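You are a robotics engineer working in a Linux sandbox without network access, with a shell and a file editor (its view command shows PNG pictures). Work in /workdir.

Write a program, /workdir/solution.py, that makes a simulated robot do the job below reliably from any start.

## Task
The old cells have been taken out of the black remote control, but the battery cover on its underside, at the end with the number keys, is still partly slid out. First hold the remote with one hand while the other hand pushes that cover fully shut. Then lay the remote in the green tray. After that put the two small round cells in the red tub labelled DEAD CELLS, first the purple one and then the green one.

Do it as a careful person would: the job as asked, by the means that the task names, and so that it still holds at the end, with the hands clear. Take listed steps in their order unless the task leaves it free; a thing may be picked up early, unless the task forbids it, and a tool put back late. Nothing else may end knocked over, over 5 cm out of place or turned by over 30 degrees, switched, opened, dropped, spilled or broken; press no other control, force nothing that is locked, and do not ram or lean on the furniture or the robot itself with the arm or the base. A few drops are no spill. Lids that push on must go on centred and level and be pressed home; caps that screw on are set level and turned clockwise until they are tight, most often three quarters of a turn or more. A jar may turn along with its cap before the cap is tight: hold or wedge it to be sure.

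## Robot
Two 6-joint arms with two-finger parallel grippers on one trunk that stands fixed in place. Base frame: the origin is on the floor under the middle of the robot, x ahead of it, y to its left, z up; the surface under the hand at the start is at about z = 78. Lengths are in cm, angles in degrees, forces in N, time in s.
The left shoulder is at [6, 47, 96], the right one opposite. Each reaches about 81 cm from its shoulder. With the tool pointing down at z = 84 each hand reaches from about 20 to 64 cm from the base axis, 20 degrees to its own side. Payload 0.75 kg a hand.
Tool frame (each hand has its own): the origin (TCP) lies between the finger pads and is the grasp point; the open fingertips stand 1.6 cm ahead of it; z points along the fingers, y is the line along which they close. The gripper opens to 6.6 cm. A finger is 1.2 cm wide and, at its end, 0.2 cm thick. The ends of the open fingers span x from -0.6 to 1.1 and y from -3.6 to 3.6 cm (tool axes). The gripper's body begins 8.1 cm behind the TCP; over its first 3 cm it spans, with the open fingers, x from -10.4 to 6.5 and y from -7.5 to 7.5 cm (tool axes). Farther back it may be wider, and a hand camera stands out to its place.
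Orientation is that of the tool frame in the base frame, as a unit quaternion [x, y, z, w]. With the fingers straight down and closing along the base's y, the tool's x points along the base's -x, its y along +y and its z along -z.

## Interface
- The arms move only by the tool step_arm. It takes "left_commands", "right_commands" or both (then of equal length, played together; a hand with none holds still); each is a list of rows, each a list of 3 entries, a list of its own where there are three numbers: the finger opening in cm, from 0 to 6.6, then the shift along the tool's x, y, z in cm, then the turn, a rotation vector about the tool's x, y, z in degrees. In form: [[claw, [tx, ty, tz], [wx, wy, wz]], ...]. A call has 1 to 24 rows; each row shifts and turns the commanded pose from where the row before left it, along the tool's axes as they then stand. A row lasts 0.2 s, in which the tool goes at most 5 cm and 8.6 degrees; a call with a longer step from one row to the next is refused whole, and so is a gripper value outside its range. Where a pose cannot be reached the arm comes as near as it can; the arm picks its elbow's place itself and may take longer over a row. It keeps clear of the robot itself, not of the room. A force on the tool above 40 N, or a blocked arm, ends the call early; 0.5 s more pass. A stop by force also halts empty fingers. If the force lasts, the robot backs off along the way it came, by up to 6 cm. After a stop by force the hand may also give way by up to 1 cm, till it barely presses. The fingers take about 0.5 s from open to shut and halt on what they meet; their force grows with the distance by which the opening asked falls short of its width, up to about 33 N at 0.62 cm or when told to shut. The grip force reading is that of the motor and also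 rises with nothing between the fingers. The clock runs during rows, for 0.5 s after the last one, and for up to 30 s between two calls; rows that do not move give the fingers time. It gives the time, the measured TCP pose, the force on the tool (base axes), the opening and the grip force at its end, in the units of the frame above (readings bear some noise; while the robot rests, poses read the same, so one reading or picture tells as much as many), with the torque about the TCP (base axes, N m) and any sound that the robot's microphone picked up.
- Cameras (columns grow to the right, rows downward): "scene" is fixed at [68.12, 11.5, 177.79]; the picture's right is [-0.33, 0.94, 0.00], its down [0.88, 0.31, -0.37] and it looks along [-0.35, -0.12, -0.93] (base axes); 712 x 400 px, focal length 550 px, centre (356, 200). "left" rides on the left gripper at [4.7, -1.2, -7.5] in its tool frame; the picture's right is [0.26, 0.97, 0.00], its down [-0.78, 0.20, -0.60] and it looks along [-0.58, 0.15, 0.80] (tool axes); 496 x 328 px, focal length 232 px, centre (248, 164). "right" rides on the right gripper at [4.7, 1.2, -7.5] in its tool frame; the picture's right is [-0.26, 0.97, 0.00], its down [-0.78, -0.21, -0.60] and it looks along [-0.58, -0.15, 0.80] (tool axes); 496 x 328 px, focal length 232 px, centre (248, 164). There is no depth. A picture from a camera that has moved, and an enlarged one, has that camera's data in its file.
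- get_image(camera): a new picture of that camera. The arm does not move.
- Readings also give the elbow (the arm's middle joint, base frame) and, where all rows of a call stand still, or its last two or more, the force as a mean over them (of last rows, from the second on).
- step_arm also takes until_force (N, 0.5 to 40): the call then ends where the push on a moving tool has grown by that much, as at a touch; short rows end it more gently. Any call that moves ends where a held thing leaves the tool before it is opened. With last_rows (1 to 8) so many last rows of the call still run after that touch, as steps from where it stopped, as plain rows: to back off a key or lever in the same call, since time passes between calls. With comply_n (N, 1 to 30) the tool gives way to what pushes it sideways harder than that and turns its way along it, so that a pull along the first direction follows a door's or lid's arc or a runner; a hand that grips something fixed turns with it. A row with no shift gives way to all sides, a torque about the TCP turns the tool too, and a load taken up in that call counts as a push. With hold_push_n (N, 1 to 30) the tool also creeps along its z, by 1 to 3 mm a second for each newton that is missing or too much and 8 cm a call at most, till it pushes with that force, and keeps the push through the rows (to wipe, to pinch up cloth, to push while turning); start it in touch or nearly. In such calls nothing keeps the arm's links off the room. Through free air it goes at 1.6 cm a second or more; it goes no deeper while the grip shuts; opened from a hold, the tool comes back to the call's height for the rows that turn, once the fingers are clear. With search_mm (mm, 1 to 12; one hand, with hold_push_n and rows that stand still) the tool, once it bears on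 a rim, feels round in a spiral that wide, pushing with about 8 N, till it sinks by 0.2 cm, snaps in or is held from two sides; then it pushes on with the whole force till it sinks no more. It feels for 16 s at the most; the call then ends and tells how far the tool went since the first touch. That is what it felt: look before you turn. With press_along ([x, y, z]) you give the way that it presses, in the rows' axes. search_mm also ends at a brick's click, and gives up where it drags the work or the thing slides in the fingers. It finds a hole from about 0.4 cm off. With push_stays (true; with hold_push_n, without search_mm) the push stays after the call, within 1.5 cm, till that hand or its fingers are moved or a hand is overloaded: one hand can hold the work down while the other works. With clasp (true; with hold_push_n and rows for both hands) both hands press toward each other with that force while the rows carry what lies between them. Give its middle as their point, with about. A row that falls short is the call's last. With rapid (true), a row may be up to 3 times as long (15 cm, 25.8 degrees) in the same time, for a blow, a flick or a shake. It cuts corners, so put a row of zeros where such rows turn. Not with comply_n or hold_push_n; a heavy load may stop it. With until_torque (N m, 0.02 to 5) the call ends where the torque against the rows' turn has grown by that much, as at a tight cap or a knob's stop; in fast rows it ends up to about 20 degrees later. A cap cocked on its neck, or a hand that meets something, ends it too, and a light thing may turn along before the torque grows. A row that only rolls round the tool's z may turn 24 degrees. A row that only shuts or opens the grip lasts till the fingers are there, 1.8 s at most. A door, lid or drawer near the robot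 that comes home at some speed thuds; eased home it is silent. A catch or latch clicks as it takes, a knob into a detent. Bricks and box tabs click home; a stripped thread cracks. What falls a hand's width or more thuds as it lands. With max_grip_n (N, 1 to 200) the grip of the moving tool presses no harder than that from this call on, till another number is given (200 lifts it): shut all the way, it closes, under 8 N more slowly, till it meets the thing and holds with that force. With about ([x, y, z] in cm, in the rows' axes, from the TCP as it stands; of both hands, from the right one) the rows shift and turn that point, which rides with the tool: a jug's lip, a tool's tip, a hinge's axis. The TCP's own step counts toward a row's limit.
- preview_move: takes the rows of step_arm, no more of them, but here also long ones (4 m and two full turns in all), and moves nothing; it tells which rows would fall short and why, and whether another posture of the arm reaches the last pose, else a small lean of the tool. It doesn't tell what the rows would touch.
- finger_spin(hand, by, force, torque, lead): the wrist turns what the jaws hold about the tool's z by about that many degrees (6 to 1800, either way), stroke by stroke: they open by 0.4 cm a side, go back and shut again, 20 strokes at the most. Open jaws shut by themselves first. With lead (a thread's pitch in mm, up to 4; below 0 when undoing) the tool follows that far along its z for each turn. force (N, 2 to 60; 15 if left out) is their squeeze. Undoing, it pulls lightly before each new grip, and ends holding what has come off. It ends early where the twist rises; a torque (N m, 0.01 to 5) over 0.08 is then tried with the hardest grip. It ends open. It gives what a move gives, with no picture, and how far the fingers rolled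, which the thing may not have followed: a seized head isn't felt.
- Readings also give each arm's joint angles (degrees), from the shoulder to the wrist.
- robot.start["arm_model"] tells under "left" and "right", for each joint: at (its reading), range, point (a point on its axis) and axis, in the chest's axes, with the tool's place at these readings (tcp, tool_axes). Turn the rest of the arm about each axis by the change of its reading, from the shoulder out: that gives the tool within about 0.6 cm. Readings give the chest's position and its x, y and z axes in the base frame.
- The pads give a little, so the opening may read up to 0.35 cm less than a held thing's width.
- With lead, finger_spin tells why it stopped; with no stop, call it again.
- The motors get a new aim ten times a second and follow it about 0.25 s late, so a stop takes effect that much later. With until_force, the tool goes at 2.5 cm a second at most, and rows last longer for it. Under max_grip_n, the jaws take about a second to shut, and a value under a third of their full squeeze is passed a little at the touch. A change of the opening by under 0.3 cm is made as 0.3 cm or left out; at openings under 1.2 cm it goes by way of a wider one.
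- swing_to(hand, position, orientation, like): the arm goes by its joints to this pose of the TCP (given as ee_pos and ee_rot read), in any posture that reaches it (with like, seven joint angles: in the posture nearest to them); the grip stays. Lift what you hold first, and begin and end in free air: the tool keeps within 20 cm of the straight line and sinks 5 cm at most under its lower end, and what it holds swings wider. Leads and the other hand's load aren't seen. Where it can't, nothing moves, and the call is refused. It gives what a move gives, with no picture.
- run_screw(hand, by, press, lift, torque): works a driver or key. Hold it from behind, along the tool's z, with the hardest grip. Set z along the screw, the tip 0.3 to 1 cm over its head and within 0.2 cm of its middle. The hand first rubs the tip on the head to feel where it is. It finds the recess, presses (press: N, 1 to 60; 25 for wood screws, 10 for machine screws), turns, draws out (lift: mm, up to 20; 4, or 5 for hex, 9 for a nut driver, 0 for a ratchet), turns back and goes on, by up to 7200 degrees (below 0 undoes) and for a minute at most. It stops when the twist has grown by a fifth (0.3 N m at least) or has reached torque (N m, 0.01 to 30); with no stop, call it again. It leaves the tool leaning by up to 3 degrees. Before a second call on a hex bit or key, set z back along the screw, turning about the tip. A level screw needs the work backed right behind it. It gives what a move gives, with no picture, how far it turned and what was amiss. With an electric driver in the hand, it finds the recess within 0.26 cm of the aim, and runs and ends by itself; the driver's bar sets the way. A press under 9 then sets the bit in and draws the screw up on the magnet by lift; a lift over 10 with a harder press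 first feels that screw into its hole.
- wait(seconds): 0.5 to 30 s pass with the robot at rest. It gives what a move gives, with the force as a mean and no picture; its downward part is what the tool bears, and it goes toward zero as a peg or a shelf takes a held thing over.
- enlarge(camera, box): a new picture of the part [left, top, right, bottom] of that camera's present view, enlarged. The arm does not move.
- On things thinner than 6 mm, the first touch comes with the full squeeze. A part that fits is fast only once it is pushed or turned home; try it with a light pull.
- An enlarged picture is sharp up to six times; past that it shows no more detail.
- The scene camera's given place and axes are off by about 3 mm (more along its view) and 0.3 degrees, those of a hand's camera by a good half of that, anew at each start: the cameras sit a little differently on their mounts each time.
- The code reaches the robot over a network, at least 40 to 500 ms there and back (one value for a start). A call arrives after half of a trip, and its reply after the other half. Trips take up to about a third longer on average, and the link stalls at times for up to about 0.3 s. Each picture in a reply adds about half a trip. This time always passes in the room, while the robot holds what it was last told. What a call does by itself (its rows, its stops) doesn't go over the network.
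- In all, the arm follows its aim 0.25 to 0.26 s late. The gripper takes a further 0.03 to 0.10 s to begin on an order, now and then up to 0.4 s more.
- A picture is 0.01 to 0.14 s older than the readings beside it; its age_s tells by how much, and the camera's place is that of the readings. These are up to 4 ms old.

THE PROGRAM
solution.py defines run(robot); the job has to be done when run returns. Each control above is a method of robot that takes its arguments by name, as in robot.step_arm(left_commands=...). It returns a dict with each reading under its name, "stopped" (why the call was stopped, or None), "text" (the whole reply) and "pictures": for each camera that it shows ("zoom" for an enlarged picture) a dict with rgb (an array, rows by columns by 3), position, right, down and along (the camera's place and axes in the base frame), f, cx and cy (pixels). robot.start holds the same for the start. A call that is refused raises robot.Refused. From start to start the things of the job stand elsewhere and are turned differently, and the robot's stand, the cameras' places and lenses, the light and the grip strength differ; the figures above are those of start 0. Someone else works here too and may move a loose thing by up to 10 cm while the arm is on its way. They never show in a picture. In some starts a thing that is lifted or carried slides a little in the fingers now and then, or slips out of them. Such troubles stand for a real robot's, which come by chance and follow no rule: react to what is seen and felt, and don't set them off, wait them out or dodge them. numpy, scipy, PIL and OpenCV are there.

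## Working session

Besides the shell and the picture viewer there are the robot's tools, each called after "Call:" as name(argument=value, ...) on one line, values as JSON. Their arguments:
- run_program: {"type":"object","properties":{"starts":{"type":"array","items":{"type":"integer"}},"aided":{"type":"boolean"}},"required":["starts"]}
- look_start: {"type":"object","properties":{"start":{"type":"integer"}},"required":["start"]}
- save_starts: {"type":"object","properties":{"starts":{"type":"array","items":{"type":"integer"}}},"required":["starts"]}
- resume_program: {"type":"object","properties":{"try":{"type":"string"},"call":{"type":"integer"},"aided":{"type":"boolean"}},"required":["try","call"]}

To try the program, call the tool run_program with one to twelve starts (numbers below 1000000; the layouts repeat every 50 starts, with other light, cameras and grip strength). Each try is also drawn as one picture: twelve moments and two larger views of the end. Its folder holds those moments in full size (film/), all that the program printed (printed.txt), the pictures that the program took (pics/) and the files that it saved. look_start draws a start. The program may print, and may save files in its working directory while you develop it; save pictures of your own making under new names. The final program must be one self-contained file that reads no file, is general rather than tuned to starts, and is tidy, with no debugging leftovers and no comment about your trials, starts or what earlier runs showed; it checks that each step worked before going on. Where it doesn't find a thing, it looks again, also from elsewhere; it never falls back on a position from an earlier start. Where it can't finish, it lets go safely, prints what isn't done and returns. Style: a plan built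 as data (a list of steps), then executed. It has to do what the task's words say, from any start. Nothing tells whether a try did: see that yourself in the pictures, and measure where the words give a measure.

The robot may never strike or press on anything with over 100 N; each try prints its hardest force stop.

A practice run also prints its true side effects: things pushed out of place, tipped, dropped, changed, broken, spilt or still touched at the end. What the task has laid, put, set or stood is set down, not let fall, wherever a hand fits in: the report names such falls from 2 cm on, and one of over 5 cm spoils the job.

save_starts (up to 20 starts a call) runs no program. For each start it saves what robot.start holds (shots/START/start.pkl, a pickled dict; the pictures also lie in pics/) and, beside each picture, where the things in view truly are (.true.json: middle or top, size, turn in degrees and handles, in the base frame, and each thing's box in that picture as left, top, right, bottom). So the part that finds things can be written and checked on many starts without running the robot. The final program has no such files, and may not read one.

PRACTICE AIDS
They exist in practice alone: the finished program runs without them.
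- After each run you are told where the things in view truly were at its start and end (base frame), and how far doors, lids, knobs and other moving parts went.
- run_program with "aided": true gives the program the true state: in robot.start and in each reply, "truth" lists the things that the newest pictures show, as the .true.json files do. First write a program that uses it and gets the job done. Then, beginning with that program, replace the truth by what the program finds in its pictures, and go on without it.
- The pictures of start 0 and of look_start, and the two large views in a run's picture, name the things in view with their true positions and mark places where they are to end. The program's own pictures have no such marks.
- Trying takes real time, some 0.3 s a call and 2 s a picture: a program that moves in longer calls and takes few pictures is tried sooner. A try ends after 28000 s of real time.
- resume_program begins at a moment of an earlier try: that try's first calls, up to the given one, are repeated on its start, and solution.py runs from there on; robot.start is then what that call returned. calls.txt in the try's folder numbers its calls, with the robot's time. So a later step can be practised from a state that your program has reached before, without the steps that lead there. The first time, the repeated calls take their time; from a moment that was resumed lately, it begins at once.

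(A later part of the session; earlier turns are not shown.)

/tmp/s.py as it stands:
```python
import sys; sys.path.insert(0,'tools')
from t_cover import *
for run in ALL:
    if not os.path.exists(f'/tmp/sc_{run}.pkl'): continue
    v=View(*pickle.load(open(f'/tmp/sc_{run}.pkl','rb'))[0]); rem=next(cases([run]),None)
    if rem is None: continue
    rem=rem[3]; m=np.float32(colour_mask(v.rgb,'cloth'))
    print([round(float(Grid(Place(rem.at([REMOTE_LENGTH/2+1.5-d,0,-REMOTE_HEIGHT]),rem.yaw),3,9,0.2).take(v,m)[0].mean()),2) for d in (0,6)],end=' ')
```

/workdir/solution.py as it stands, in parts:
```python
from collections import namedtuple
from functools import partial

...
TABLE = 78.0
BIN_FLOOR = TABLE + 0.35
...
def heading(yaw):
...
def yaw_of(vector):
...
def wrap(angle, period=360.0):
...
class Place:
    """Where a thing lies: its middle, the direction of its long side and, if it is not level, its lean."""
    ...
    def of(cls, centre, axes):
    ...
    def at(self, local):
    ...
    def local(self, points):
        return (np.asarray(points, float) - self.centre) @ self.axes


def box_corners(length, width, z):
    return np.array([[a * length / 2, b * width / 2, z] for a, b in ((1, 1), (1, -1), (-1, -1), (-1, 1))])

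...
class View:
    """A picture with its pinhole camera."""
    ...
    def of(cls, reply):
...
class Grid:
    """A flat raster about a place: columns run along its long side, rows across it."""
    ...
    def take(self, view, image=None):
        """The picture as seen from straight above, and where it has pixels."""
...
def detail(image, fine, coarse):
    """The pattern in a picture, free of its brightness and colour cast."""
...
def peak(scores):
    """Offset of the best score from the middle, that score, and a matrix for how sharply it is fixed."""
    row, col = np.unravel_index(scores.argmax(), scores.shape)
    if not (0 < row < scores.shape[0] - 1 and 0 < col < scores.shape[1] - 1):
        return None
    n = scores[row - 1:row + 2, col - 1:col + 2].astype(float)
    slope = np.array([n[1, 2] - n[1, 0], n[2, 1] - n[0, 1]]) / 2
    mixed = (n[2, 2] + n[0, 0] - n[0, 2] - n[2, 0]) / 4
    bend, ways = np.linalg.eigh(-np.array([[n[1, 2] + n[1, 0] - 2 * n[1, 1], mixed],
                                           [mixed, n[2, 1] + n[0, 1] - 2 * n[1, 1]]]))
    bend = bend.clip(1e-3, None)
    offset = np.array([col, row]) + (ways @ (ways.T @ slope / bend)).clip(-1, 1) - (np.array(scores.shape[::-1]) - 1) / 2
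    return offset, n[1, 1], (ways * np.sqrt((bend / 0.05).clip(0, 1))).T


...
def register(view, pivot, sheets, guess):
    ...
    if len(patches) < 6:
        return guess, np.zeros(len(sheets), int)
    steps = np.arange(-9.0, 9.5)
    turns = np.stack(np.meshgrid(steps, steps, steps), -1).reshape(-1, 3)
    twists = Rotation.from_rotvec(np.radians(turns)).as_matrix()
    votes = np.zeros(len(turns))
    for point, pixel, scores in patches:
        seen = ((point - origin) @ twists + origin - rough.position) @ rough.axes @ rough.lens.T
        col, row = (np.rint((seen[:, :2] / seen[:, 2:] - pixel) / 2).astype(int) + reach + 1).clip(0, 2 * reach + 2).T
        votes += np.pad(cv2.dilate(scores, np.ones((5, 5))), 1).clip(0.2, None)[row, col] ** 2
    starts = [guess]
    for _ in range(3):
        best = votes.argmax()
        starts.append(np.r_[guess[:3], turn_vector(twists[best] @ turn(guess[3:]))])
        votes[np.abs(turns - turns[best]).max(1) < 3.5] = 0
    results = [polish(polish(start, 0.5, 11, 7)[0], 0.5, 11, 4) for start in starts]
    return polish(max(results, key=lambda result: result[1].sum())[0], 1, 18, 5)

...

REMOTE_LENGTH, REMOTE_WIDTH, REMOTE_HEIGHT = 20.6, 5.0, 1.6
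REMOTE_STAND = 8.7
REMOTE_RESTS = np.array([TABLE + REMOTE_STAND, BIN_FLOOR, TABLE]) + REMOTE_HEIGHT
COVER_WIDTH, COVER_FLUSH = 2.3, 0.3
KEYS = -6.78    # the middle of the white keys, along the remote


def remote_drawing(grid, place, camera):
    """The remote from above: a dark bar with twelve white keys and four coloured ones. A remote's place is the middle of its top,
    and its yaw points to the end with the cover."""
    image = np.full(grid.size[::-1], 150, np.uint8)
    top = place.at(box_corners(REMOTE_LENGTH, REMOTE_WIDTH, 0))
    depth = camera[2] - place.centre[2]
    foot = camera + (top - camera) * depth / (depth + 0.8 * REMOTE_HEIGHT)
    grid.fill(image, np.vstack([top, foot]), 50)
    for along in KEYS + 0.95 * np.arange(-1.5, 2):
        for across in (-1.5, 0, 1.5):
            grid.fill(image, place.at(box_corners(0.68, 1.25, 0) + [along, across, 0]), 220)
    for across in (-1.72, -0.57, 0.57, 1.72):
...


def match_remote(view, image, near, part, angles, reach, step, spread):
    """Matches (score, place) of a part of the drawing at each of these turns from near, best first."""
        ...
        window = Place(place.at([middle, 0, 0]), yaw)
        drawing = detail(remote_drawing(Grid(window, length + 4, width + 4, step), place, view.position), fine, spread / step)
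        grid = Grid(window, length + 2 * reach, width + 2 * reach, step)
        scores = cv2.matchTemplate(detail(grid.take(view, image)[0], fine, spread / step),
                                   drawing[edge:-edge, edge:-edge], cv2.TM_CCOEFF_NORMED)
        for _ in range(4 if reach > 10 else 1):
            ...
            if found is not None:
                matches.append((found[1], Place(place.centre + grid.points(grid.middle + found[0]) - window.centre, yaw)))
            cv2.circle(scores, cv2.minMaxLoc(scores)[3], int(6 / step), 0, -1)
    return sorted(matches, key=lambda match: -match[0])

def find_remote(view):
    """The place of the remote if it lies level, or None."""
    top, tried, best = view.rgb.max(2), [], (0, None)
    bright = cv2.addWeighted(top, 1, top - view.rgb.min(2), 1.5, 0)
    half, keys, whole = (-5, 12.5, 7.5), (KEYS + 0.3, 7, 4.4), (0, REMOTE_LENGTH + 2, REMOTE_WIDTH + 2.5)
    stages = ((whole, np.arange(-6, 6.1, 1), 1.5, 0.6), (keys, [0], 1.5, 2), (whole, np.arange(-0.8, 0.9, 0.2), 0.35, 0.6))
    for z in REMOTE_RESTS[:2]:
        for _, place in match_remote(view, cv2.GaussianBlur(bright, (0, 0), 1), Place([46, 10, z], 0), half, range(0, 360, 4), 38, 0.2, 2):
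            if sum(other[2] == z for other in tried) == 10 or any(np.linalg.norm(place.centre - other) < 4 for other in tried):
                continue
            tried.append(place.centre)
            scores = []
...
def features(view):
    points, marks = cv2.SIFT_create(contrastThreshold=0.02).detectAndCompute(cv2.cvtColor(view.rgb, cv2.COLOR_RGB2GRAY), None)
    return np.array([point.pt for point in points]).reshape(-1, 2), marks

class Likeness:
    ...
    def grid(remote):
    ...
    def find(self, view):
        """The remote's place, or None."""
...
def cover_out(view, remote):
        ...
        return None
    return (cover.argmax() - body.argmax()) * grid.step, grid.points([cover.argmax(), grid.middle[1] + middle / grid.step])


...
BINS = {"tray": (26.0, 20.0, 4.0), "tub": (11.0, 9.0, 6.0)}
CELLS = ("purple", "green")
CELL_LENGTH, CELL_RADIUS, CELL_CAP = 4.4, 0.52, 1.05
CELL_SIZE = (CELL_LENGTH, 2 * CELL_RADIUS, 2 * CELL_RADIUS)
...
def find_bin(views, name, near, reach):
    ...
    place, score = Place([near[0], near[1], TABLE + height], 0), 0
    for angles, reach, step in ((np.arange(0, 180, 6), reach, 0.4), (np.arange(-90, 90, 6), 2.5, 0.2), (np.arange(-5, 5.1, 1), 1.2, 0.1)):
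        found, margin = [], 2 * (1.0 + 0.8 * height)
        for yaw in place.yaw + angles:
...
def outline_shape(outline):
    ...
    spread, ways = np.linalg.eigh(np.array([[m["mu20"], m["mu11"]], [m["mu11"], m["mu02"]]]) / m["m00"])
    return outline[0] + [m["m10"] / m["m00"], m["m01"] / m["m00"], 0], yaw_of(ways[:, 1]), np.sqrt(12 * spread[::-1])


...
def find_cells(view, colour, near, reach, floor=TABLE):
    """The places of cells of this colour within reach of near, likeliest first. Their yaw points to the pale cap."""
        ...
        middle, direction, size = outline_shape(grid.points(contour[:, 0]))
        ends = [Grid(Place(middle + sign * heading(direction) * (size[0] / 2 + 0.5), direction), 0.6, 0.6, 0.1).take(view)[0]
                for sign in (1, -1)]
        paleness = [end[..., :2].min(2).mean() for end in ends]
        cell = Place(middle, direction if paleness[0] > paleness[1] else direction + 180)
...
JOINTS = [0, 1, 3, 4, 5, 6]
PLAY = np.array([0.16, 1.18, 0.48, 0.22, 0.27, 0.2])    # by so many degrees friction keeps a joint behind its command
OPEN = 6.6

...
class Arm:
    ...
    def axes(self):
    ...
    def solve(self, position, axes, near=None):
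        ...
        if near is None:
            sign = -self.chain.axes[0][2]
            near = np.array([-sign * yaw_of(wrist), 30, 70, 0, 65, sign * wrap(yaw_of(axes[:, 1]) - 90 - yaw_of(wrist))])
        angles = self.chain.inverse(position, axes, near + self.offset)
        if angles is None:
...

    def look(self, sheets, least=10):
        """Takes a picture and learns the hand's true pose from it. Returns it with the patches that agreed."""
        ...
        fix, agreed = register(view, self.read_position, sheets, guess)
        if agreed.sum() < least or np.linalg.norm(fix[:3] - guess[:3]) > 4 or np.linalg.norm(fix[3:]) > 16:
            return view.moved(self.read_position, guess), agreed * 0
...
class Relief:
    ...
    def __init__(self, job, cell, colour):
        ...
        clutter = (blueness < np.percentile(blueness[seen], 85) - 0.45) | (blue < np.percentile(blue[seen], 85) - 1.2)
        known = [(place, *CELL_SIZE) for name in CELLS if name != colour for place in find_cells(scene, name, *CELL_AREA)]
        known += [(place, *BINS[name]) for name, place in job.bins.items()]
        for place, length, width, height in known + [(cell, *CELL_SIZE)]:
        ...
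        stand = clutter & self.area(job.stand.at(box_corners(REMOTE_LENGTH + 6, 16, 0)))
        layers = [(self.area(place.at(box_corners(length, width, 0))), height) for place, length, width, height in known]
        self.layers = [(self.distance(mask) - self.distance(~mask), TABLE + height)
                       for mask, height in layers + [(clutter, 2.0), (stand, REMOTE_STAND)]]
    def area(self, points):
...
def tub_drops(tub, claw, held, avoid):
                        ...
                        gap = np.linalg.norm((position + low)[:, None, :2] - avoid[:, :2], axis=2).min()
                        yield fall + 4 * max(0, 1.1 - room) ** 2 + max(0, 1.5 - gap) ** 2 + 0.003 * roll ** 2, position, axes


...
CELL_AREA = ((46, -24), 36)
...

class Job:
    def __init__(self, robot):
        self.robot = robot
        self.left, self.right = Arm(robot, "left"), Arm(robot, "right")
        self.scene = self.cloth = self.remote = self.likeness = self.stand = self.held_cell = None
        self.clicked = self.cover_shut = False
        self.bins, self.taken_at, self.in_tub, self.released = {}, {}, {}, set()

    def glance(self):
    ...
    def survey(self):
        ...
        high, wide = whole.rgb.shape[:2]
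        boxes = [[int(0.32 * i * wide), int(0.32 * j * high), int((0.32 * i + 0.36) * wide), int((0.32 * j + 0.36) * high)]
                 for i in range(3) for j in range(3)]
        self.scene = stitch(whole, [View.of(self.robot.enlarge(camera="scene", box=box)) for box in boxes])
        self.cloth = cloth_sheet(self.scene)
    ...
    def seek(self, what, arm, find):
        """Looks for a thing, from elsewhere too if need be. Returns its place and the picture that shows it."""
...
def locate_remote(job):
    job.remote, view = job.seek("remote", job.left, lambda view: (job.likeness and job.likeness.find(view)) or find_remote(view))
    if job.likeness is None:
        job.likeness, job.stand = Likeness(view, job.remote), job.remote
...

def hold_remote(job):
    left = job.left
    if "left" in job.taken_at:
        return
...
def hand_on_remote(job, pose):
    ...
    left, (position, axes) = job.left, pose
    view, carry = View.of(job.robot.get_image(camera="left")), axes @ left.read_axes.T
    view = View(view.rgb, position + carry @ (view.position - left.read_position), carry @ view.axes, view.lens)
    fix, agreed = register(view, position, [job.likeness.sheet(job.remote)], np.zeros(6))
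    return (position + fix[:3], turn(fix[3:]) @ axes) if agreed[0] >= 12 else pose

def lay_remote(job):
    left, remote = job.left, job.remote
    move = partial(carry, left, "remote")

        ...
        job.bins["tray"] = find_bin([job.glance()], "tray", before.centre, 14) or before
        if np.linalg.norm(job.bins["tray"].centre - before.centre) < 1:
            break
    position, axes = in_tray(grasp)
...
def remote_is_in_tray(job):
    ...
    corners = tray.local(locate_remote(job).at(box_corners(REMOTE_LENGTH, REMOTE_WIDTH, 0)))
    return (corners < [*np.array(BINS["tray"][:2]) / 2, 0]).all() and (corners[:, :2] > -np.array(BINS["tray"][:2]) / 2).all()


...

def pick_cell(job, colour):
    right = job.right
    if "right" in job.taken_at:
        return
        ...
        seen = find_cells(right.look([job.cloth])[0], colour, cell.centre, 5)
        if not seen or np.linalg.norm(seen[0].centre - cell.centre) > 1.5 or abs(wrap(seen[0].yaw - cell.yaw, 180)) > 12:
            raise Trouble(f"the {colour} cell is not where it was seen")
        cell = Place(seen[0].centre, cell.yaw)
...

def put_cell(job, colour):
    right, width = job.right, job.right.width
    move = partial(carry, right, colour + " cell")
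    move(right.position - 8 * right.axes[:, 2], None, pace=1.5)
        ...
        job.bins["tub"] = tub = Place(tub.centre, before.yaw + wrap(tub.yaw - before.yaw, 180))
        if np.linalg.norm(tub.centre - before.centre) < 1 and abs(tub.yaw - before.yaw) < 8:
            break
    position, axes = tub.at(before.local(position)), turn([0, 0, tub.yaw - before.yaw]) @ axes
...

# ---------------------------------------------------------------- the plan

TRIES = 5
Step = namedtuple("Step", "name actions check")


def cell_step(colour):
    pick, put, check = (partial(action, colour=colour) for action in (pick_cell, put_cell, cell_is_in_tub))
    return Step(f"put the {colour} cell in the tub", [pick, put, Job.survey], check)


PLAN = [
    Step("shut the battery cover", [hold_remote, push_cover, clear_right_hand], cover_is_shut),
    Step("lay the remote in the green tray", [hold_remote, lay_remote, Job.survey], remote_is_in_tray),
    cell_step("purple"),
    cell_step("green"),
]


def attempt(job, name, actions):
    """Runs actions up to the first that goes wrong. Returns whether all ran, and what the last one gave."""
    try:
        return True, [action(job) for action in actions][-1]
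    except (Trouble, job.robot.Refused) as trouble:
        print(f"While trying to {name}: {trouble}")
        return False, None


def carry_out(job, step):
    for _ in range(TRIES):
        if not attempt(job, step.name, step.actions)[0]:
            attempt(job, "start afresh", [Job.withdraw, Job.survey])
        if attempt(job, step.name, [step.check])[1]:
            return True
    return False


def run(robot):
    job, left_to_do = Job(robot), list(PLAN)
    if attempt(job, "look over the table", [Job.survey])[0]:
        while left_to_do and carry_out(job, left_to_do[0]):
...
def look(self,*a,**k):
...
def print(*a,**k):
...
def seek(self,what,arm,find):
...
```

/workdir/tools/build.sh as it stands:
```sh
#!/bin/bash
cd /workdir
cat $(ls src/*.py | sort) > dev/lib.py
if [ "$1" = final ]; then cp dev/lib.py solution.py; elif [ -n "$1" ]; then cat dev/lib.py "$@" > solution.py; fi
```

```bash
cd /workdir && python3 - <<'EOF'
def sub(path, old, new):
    t=open(path).read(); assert t.count(old)==1,(path,old,t.count(old)); open(path,'w').write(t.replace(old,new))
B,V,R,T,A,J,P=['src/%s.py'%n for n in ('10_base','20_view','30_remote','40_things','50_arm','60_job','70_plan')]
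sub(B,'from collections import namedtuple\n','''"""Shuts the remote's battery cover, lays the remote in the green tray and puts the two cells in the red tub.

Things are found in the scene camera's pictures. The hands' pictures are matched against those, which tells
where each hand truly is. Lengths are in cm and angles in degrees, in the base frame. PLAN, at the end, lists
the steps.
"""
from collections import namedtuple
''')
sub(V,'''    offset = np.array([col, row]) + (ways @ (ways.T @ slope / bend)).clip(-1, 1) - (np.array(scores.shape[::-1]) - 1) / 2
    return offset, n[1, 1],''','''    offset = np.array([col, row]) - (np.array(scores.shape[::-1]) - 1) / 2
    return offset + (ways @ (ways.T @ slope / bend)).clip(-1, 1), n[1, 1],''')
sub(V,'''        col, row = (np.rint((seen[:, :2] / seen[:, 2:] - pixel) / 2).astype(int) + reach + 1).clip(0, 2 * reach + 2).T
''','''        shifts = np.rint((seen[:, :2] / seen[:, 2:] - pixel) / 2).astype(int)
        col, row = (shifts + reach + 1).clip(0, 2 * reach + 2).T
''')
sub(R,'''    """The remote from above: a dark bar with twelve white keys and four coloured ones. A remote's place is the middle of its top,
    and its yaw points to the end with the cover."""''','''    """The remote from above: a dark bar with twelve white keys and four coloured ones."""''')
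sub(R,'''REMOTE_LENGTH, REMOTE_WIDTH, REMOTE_HEIGHT = 20.6, 5.0, 1.6
REMOTE_STAND = 8.7
REMOTE_RESTS = np.array([TABLE + REMOTE_STAND, BIN_FLOOR, TABLE]) + REMOTE_HEIGHT
COVER_WIDTH, COVER_FLUSH = 2.3, 0.3
KEYS = -6.78    # the middle of the white keys, along the remote
''','''# The remote's place is the middle of its top, and its yaw points to the end with the cover.
REMOTE_LENGTH, REMOTE_WIDTH, REMOTE_HEIGHT = 20.6, 5.0, 1.6
REMOTE_STAND = 8.7      # the height of the boxes that it lies on
REMOTE_RESTS = np.array([TABLE + REMOTE_STAND, BIN_FLOOR, TABLE]) + REMOTE_HEIGHT
COVER_WIDTH = 2.3
COVER_FLUSH = 0.3       # a cover that stands out less than this looks shut
KEYS = -6.78            # the middle of the white keys, along the remote
''')
sub(R,'''        drawing = detail(remote_drawing(Grid(window, length + 4, width + 4, step), place, view.position), fine, spread / step)
''','''        drawing = remote_drawing(Grid(window, length + 4, width + 4, step), place, view.position)
''')
sub(R,'''                                   drawing[edge:-edge, edge:-edge], cv2.TM_CCOEFF_NORMED)''','''                                   detail(drawing, fine, spread / step)[edge:-edge, edge:-edge], cv2.TM_CCOEFF_NORMED)''')
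sub(R,'''                matches.append((found[1], Place(place.centre + grid.points(grid.middle + found[0]) - window.centre, yaw)))
''','''                shift = grid.points(grid.middle + found[0]) - window.centre
                matches.append((found[1], Place(place.centre + shift, yaw)))
''')
sub(R,'''    top, tried, best = view.rgb.max(2), [], (0, None)
    bright = cv2.addWeighted(top, 1, top - view.rgb.min(2), 1.5, 0)
''','''    top, tried, best = view.rgb.max(2), [], (0, None)
    bright = cv2.addWeighted(top, 1, top - view.rgb.min(2), 1.5, 0)
    blurred = cv2.GaussianBlur(bright, (0, 0), 1)
''')
sub(R,'''    stages = ((whole, np.arange(-6, 6.1, 1), 1.5, 0.6), (keys, [0], 1.5, 2), (whole, np.arange(-0.8, 0.9, 0.2), 0.35, 0.6))
''','''    stages = ((whole, np.arange(-6, 6.1, 1), 1.5, 0.6),
              (keys, [0], 1.5, 2),
              (whole, np.arange(-0.8, 0.9, 0.2), 0.35, 0.6))
''')
sub(R,'''match_remote(view, cv2.GaussianBlur(bright, (0, 0), 1), Place([46, 10, z], 0), half, range(0, 360, 4), 38, 0.2, 2):
            if sum(other[2] == z for other in tried) == 10 or any(np.linalg.norm(place.centre - other) < 4 for other in tried):
                continue
''','''match_remote(view, blurred, Place([46, 10, z], 0), half, range(0, 360, 4), 38, 0.2, 2):
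            if sum(other[2] == z for other in tried) == 10:
                break
            if any(np.linalg.norm(place.centre - other) < 4 for other in tried):
                continue
''')
sub(R,'''    points, marks = cv2.SIFT_create(contrastThreshold=0.02).detectAndCompute(cv2.cvtColor(view.rgb, cv2.COLOR_RGB2GRAY), None)
''','''    grey = cv2.cvtColor(view.rgb, cv2.COLOR_RGB2GRAY)
    points, marks = cv2.SIFT_create(contrastThreshold=0.02).detectAndCompute(grey, None)
''')
sub(R,'''    return (cover.argmax() - body.argmax()) * grid.step, grid.points([cover.argmax(), grid.middle[1] + middle / grid.step])
''','''    edge = grid.points([cover.argmax(), grid.middle[1] + middle / grid.step])
    return (cover.argmax() - body.argmax()) * grid.step, edge
''')
sub(T,'''    for angles, reach, step in ((np.arange(0, 180, 6), reach, 0.4), (np.arange(-90, 90, 6), 2.5, 0.2), (np.arange(-5, 5.1, 1), 1.2, 0.1)):
''','''    stages = ((np.arange(0, 180, 6), reach, 0.4), (np.arange(-90, 90, 6), 2.5, 0.2), (np.arange(-5, 6), 1.2, 0.1))
    for angles, reach, step in stages:
''')
sub(T,'''    return outline[0] + [m["m10"] / m["m00"], m["m01"] / m["m00"], 0], yaw_of(ways[:, 1]), np.sqrt(12 * spread[::-1])
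''','''    middle = outline[0] + [m["m10"] / m["m00"], m["m01"] / m["m00"], 0]
    return middle, yaw_of(ways[:, 1]), np.sqrt(12 * spread[::-1])
''')
sub(T,'''        ends = [Grid(Place(middle + sign * heading(direction) * (size[0] / 2 + 0.5), direction), 0.6, 0.6, 0.1).take(view)[0]
                for sign in (1, -1)]
''','''        beyond = heading(direction) * (size[0] / 2 + 0.5)
        ends = [Grid(Place(middle + sign * beyond, direction), 0.6, 0.6, 0.1).take(view)[0] for sign in (1, -1)]
''')
sub(A,'''PLAY = np.array([0.16, 1.18, 0.48, 0.22, 0.27, 0.2])    # by so many degrees friction keeps a joint behind its command
''','''PLAY = np.array([0.16, 1.18, 0.48, 0.22, 0.27, 0.2])    # how far friction keeps each joint behind its command
''')
sub(A,'''            sign = -self.chain.axes[0][2]
            near = np.array([-sign * yaw_of(wrist), 30, 70, 0, 65, sign * wrap(yaw_of(axes[:, 1]) - 90 - yaw_of(wrist))])
''','''            sign, bearing = -self.chain.axes[0][2], yaw_of(wrist)
            near = np.array([-sign * bearing, 30, 70, 0, 65, sign * wrap(yaw_of(axes[:, 1]) - 90 - bearing)])
''')
sub(A,'''    def look(self, sheets, least=10):''','''    def look(self, sheets):''')
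sub(A,'agreed.sum() < least or','agreed.sum() < 10 or')
sub(J,'''        known = [(place, *CELL_SIZE) for name in CELLS if name != colour for place in find_cells(scene, name, *CELL_AREA)]
''','''        known = [(place, *CELL_SIZE) for name in CELLS - {colour} for place in find_cells(scene, name, *CELL_AREA)]
''')
sub(T,'CELLS = ("purple", "green")','CELLS = {"purple", "green"}')
sub(J,'''        layers = [(self.area(place.at(box_corners(length, width, 0))), height) for place, length, width, height in known]
''','''        layers = [(self.area(place.at(box_corners(*size[:2], 0))), size[2]) for place, *size in known]
''')
sub(J,'''                        yield fall + 4 * max(0, 1.1 - room) ** 2 + max(0, 1.5 - gap) ** 2 + 0.003 * roll ** 2, position, axes
''','''                        tight = 4 * max(0, 1.1 - room) ** 2 + max(0, 1.5 - gap) ** 2
                        yield fall + tight + 0.003 * roll ** 2, position, axes
''')
sub(J,'''        boxes = [[int(0.32 * i * wide), int(0.32 * j * high), int((0.32 * i + 0.36) * wide), int((0.32 * j + 0.36) * high)]
                 for i in range(3) for j in range(3)]
''','''        boxes = [[int(left * wide), int(top * high), int((left + 0.36) * wide), int((top + 0.36) * high)]
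                 for left in (0, 0.32, 0.64) for top in (0, 0.32, 0.64)]
''')
sub(J,'''    job.remote, view = job.seek("remote", job.left, lambda view: (job.likeness and job.likeness.find(view)) or find_remote(view))
''','''    def find(view):
        return (job.likeness and job.likeness.find(view)) or find_remote(view)

    job.remote, view = job.seek("remote", job.left, find)
''')
sub(J,'''    view, carry = View.of(job.robot.get_image(camera="left")), axes @ left.read_axes.T
    view = View(view.rgb, position + carry @ (view.position - left.read_position), carry @ view.axes, view.lens)
''','''    view, back = View.of(job.robot.get_image(camera="left")), axes @ left.read_axes.T
    view = View(view.rgb, position + back @ (view.position - left.read_position), back @ view.axes, view.lens)
''')
sub(J,'''    return (corners < [*np.array(BINS["tray"][:2]) / 2, 0]).all() and (corners[:, :2] > -np.array(BINS["tray"][:2]) / 2).all()
''','''    return (np.abs(corners[:, :2]) < np.array(BINS["tray"][:2]) / 2).all() and (corners[:, 2] < 0).all()
''')
sub(J,'''        if not seen or np.linalg.norm(seen[0].centre - cell.centre) > 1.5 or abs(wrap(seen[0].yaw - cell.yaw, 180)) > 12:
''','''        if not (seen and seen[0].near(cell, 1.5, 12)):
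''')
sub(J,'''        if np.linalg.norm(tub.centre - before.centre) < 1 and abs(tub.yaw - before.yaw) < 8:
''','''        if tub.near(before, 1, 8):
''')
sub(J,'''        if np.linalg.norm(job.bins["tray"].centre - before.centre) < 1:
''','''        if job.bins["tray"].near(before, 1, 8):
''')
sub(B,'''        return (np.asarray(points, float) - self.centre) @ self.axes
''','''        return (np.asarray(points, float) - self.centre) @ self.axes

    def near(self, other, distance, angle):
        return np.linalg.norm(self.centre - other.centre) < distance and abs(wrap(self.yaw - other.yaw, 180)) < angle
''')
sub(J,'''        self.scene = self.cloth = self.remote = self.likeness = self.stand = self.held_cell = None
        self.clicked = self.cover_shut = False
        self.bins, self.taken_at, self.in_tub, self.released = {}, {}, {}, set()
''','''        self.scene = self.cloth = None                      # the last picture of the table, and the cloth in it
        self.remote = self.stand = self.likeness = None     # the remote's place, its first place and its looks
        self.clicked = self.cover_shut = False
        self.bins = {}                                      # the places of the tray and the tub
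        self.taken_at = {}                                  # for a hand that holds something, the pose of its grasp
        self.held_cell = None                               # points along the held cell, in the tool's frame
        self.released, self.in_tub = set(), {}              # the cells let go in the tub, and where they were seen
''')
sub(J,'class Job:\n','class Job:\n    """The two arms and what is known of the things."""\n\n')
sub(J,'''def hold_remote(job):
''','''def hold_remote(job):
    """Takes the remote by its sides with the left hand, unless that holds it already."""
''')
sub(J,'''def lay_remote(job):
''','''def lay_remote(job):
    """Carries the remote over the tray, following the tray if it has been moved, and sets it on its floor."""
''')
sub(J,'''def pick_cell(job, colour):
''','''def pick_cell(job, colour):
    """Takes a cell with the right hand, looking at it again on the way down."""
''')
sub(J,'''def put_cell(job, colour):
''','''def put_cell(job, colour):
    """Carries the cell over the tub, following the tub if it has been moved, and sets it on its floor."""
''')
open(P,'w').write('''

# ---------------------------------------------------------------- the plan

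TRIES = 5
Step = namedtuple("Step", "name actions check")


def table_is_seen(job):
    return job.cloth is not None


def cell_step(colour):
    pick, put, check = (partial(action, colour=colour) for action in (pick_cell, put_cell, cell_is_in_tub))
    return Step(f"put the {colour} cell in the tub", [pick, put, Job.survey], check)


PLAN = [
    Step("look over the table", [Job.survey], table_is_seen),
    Step("shut the battery cover", [hold_remote, push_cover, clear_right_hand], cover_is_shut),
    Step("lay the remote in the green tray", [hold_remote, lay_remote, Job.survey], remote_is_in_tray),
    cell_step("purple"),
    cell_step("green"),
]


def attempt(job, name, actions):
    """Runs actions up to the first that goes wrong. Returns whether all ran, and what the last one gave."""
    try:
        return True, [action(job) for action in actions][-1]
    except Exception as trouble:
        print(f"While trying to {name}: {trouble}")
        return False, None


def carry_out(job, step):
    """Repeats a step until its check is passed, from a fresh look after any trouble."""
    for _ in range(TRIES):
        if not attempt(job, step.name, step.actions)[0]:
            attempt(job, "start afresh", [Job.withdraw, Job.survey])
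        if attempt(job, step.name, [step.check])[1]:
            return True
    return False


def run(robot):
    job, left_to_do = Job(robot), list(PLAN)
    while left_to_do and carry_out(job, left_to_do[0]):
        left_to_do.pop(0)
    attempt(job, "take the hands away", [Job.withdraw])
    print("Not done: " + "; ".join(step.name for step in left_to_do) if left_to_do else "All done.")
''')
EOF
tools/build.sh final; awk 'length>120{print FILENAME": "FNR": "length}' solution.py; python3 - <<'EOF'
import ast,re,collections
src=open('/workdir/solution.py').read(); tree=ast.parse(src)
words=collections.Counter(re.findall(r'[A-Za-z_]\w*',src))
names=set()
for n in ast.walk(tree):
    if isinstance(n,(ast.FunctionDef,ast.ClassDef)): names.add(n.name)
    elif isinstance(n,ast.Name) and isinstance(n.ctx,ast.Store): names.add(n.id)
    elif isinstance(n,ast.Attribute) and isinstance(n.ctx,ast.Store): names.add(n.attr)
    elif isinstance(n,ast.arg): names.add(n.arg)
print([n for n in names if words[n]<2])
for f in ast.walk(tree):
    if isinstance(f,ast.FunctionDef):
        st={n.id for n in ast.walk(f) if isinstance(n,ast.Name) and isinstance(n.ctx,ast.Store)}|{a.arg for a in f.args.args}
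        ld={n.id for n in ast.walk(f) if isinstance(n,ast.Name) and isinstance(n.ctx,ast.Load)}
        if st-ld-{'_','self'}: print(f.name,st-ld-{'_','self'})
EOF
wc solution.py; grep -n -B3 "^# -----" solution.py | grep -v "^--$" | cut -c1-60 | head -50
```

```text
solution.py: 404: 123
solution.py: 438: 138
solution.py: 489: 125
solution.py: 609: 121
solution.py: 756: 122
solution.py: 763: 121
solution.py: 834: 125
solution.py: 862: 123
solution.py: 940: 129
solution.py: 1059: 126
solution.py: 1076: 121
['errors']
find {'errors'}
 1174  6985 58620 solution.py
21-    """A step did not work as planned."""
22-
23-
24:# -------------------------------------------------------
71-    return np.array([[a * length / 2, b * width / 2, z] f
72-
73-
74:# -------------------------------------------------------
176-    return offset + (ways @ (ways.T @ slope / bend)).cli
177-
178-
179:# ------------------------------------------------------
258-    return polish(max(results, key=lambda result: result
259-
260-
261:# ------------------------------------------------------
404-    return (cover.argmax() - body.argmax()) * grid.step,
405-
406-
407:# ------------------------------------------------------
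518-    return tub.local(view.hit(view.project(grid.points(b
519-
520-
521:# ------------------------------------------------------
703-        return view.moved(self.read_position, fix), agre
704-
705-
706:# ------------------------------------------------------
834-                        yield fall + 4 * max(0, 1.1 - ro
835-
836-
837:# ------------------------------------------------------
934-        raise Trouble(f"the {what} slipped out of the {a
935-
936-
937:# ------------------------------------------------------
1059-    return (corners < [*np.array(BINS["tray"][:2]) / 2,
1060-
1061-
1062:# -----------------------------------------------------
1128-    return False
1129-
1130-
1131:# -----------------------------------------------------Traceback (most recent call last):
  File "<stdin>", line 66, in <module>
  File "<stdin>", line 2, in sub
AssertionError: ('src/30_remote.py', '    return (cover.argmax() - body.argmax()) * grid.step, grid.points([cover.argmax(), grid.middle[1] + middle / grid.step])\n', 0)
```

```bash
cd /workdir && wc -l src/*.py && tail -22 src/30_remote.py | cat -A | cut -c1-170 | tail -22; echo ------; awk 'length>120{print FILENAME":"FNR": "$0}' src/*.py; echo -----; diff /tmp/src_before_14/30_remote.py src/30_remote.py | head -90
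```

```text
   71 src/10_base.py
  187 src/20_view.py
  126 src/30_remote.py
  134 src/40_things.py
  185 src/50_arm.py
  425 src/60_job.py
   46 src/70_plan.py
 1174 total
            return None$
        pairs = np.array([(a.queryIdx, a.trainIdx) for a, b in cv2.BFMatcher().knnMatch(self.marks, marks, k=2)$
                          if a.distance < 0.85 * b.distance], int).reshape(-1, 2)$
        spots, pixels = self.spots[pairs[:, 0]], pixels[pairs[:, 1]]$
        agree = cv2.findHomography(spots[:, :2], pixels, cv2.RANSAC, 1.5)[1] if len(pairs) >= 12 else None$
        if agree is None or agree.sum() < 12:$
            return None$
        spots, pixels = spots[agree[:, 0] > 0], pixels[agree[:, 0] > 0]$
        _, turns, shifts, errors = cv2.solvePnPGeneric(spots, pixels, view.lens, None, flags=cv2.SOLVEPNP_IPPE)$
        fits = [cv2.solvePnPRefineLM(spots, pixels, view.lens, None, a.copy(), b.copy()) for a, b in zip(turns, shifts)]$
        places = [Place.of(view.position + view.axes @ b[:, 0], view.axes @ cv2.Rodrigues(a)[0]) for a, b in fits]$
$
        def miss(place):$
            return (view.project(place.at(spots)) - pixels).ravel()$
$
        def level(z):$
            x, y, yaw = least_squares(lambda v: miss(Place([v[0], v[1], z], v[2])), [*free.centre[:2], free.yaw]).x$
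            return Place([x, y, z], yaw)$
$
        free = min(places, key=lambda place: miss(place).std())$
        resting = min(map(level, REMOTE_RESTS), key=lambda place: miss(place).std())$
        return resting if miss(resting).std() < miss(free).std() + 0.2 else free$
------
src/40_things.py:20:     return (cover.argmax() - body.argmax()) * grid.step, grid.points([cover.argmax(), grid.middle[1] + middle / grid.step])
src/40_things.py:54:     for angles, reach, step in ((np.arange(0, 180, 6), reach, 0.4), (np.arange(-90, 90, 6), 2.5, 0.2), (np.arange(-5, 5.1, 1), 1.2, 0.1)):
src/40_things.py:105:         ends = [Grid(Place(middle + sign * heading(direction) * (size[0] / 2 + 0.5), direction), 0.6, 0.6, 0.1).take(view)[0]
src/50_arm.py:91:             near = np.array([-sign * yaw_of(wrist), 30, 70, 0, 65, sign * wrap(yaw_of(axes[:, 1]) - 90 - yaw_of(wrist))])
src/60_job.py:53:         known = [(place, *CELL_SIZE) for name in CELLS if name != colour for place in find_cells(scene, name, *CELL_AREA)]
src/60_job.py:60:         layers = [(self.area(place.at(box_corners(length, width, 0))), height) for place, length, width, height in known]
src/60_job.py:131:                         yield fall + 4 * max(0, 1.1 - room) ** 2 + max(0, 1.5 - gap) ** 2 + 0.003 * roll ** 2, position, axes
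src/60_job.py:159:         boxes = [[int(0.32 * i * wide), int(0.32 * j * high), int((0.32 * i + 0.36) * wide), int((0.32 * j + 0.36) * high)]
src/60_job.py:237:     job.remote, view = job.seek("remote", job.left, lambda view: (job.likeness and job.likeness.find(view)) or find_remote(view))
src/60_job.py:356:     return (corners < [*np.array(BINS["tray"][:2]) / 2, 0]).all() and (corners[:, :2] > -np.array(BINS["tray"][:2]) / 2).all()
src/60_job.py:373:         if not seen or np.linalg.norm(seen[0].centre - cell.centre) > 1.5 or abs(wrap(seen[0].yaw - cell.yaw, 180)) > 12:
-----
4a5
> # The remote's place is the middle of its top, and its yaw points to the end with the cover.
6c7
< REMOTE_STAND = 8.7
---
> REMOTE_STAND = 8.7      # the height of the boxes that it lies on
8,9c9,11
< COVER_WIDTH, COVER_FLUSH = 2.3, 0.3
< KEYS = -6.78    # the middle of the white keys, along the remote
---
> COVER_WIDTH = 2.3
> COVER_FLUSH = 0.3       # a cover that stands out less than this looks shut
> KEYS = -6.78            # the middle of the white keys, along the remote
13,14c15
<     """The remote from above: a dark bar with twelve white keys and four coloured ones. A remote's place is the middle of its top,
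<     and its yaw points to the end with the cover."""
---
>     """The remote from above: a dark bar with twelve white keys and four coloured ones."""
36c37
<         drawing = detail(remote_drawing(Grid(window, length + 4, width + 4, step), place, view.position), fine, spread / step)
---
>         drawing = remote_drawing(Grid(window, length + 4, width + 4, step), place, view.position)
39c40
<                                    drawing[edge:-edge, edge:-edge], cv2.TM_CCOEFF_NORMED)
---
>                                    detail(drawing, fine, spread / step)[edge:-edge, edge:-edge], cv2.TM_CCOEFF_NORMED)
43c44,45
<                 matches.append((found[1], Place(place.centre + grid.points(grid.middle + found[0]) - window.centre, yaw)))
---
>                 shift = grid.points(grid.middle + found[0]) - window.centre
>                 matches.append((found[1], Place(place.centre + shift, yaw)))
51a54
>     blurred = cv2.GaussianBlur(bright, (0, 0), 1)
53c56,58
<     stages = ((whole, np.arange(-6, 6.1, 1), 1.5, 0.6), (keys, [0], 1.5, 2), (whole, np.arange(-0.8, 0.9, 0.2), 0.35, 0.6))
---
>     stages = ((whole, np.arange(-6, 6.1, 1), 1.5, 0.6),
>               (keys, [0], 1.5, 2),
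>               (whole, np.arange(-0.8, 0.9, 0.2), 0.35, 0.6))
55,56c60,63
<         for _, place in match_remote(view, cv2.GaussianBlur(bright, (0, 0), 1), Place([46, 10, z], 0), half, range(0, 360, 4), 38, 0.2, 2):
<             if sum(other[2] == z for other in tried) == 10 or any(np.linalg.norm(place.centre - other) < 4 for other in tried):
---
>         for _, place in match_remote(view, blurred, Place([46, 10, z], 0), half, range(0, 360, 4), 38, 0.2, 2):
>             if sum(other[2] == z for other in tried) == 10:
>                 break
>             if any(np.linalg.norm(place.centre - other) < 4 for other in tried):
68c75,76
<     points, marks = cv2.SIFT_create(contrastThreshold=0.02).detectAndCompute(cv2.cvtColor(view.rgb, cv2.COLOR_RGB2GRAY), None)
---
>     grey = cv2.cvtColor(view.rgb, cv2.COLOR_RGB2GRAY)
>     points, marks = cv2.SIFT_create(contrastThreshold=0.02).detectAndCompute(grey, None)
```

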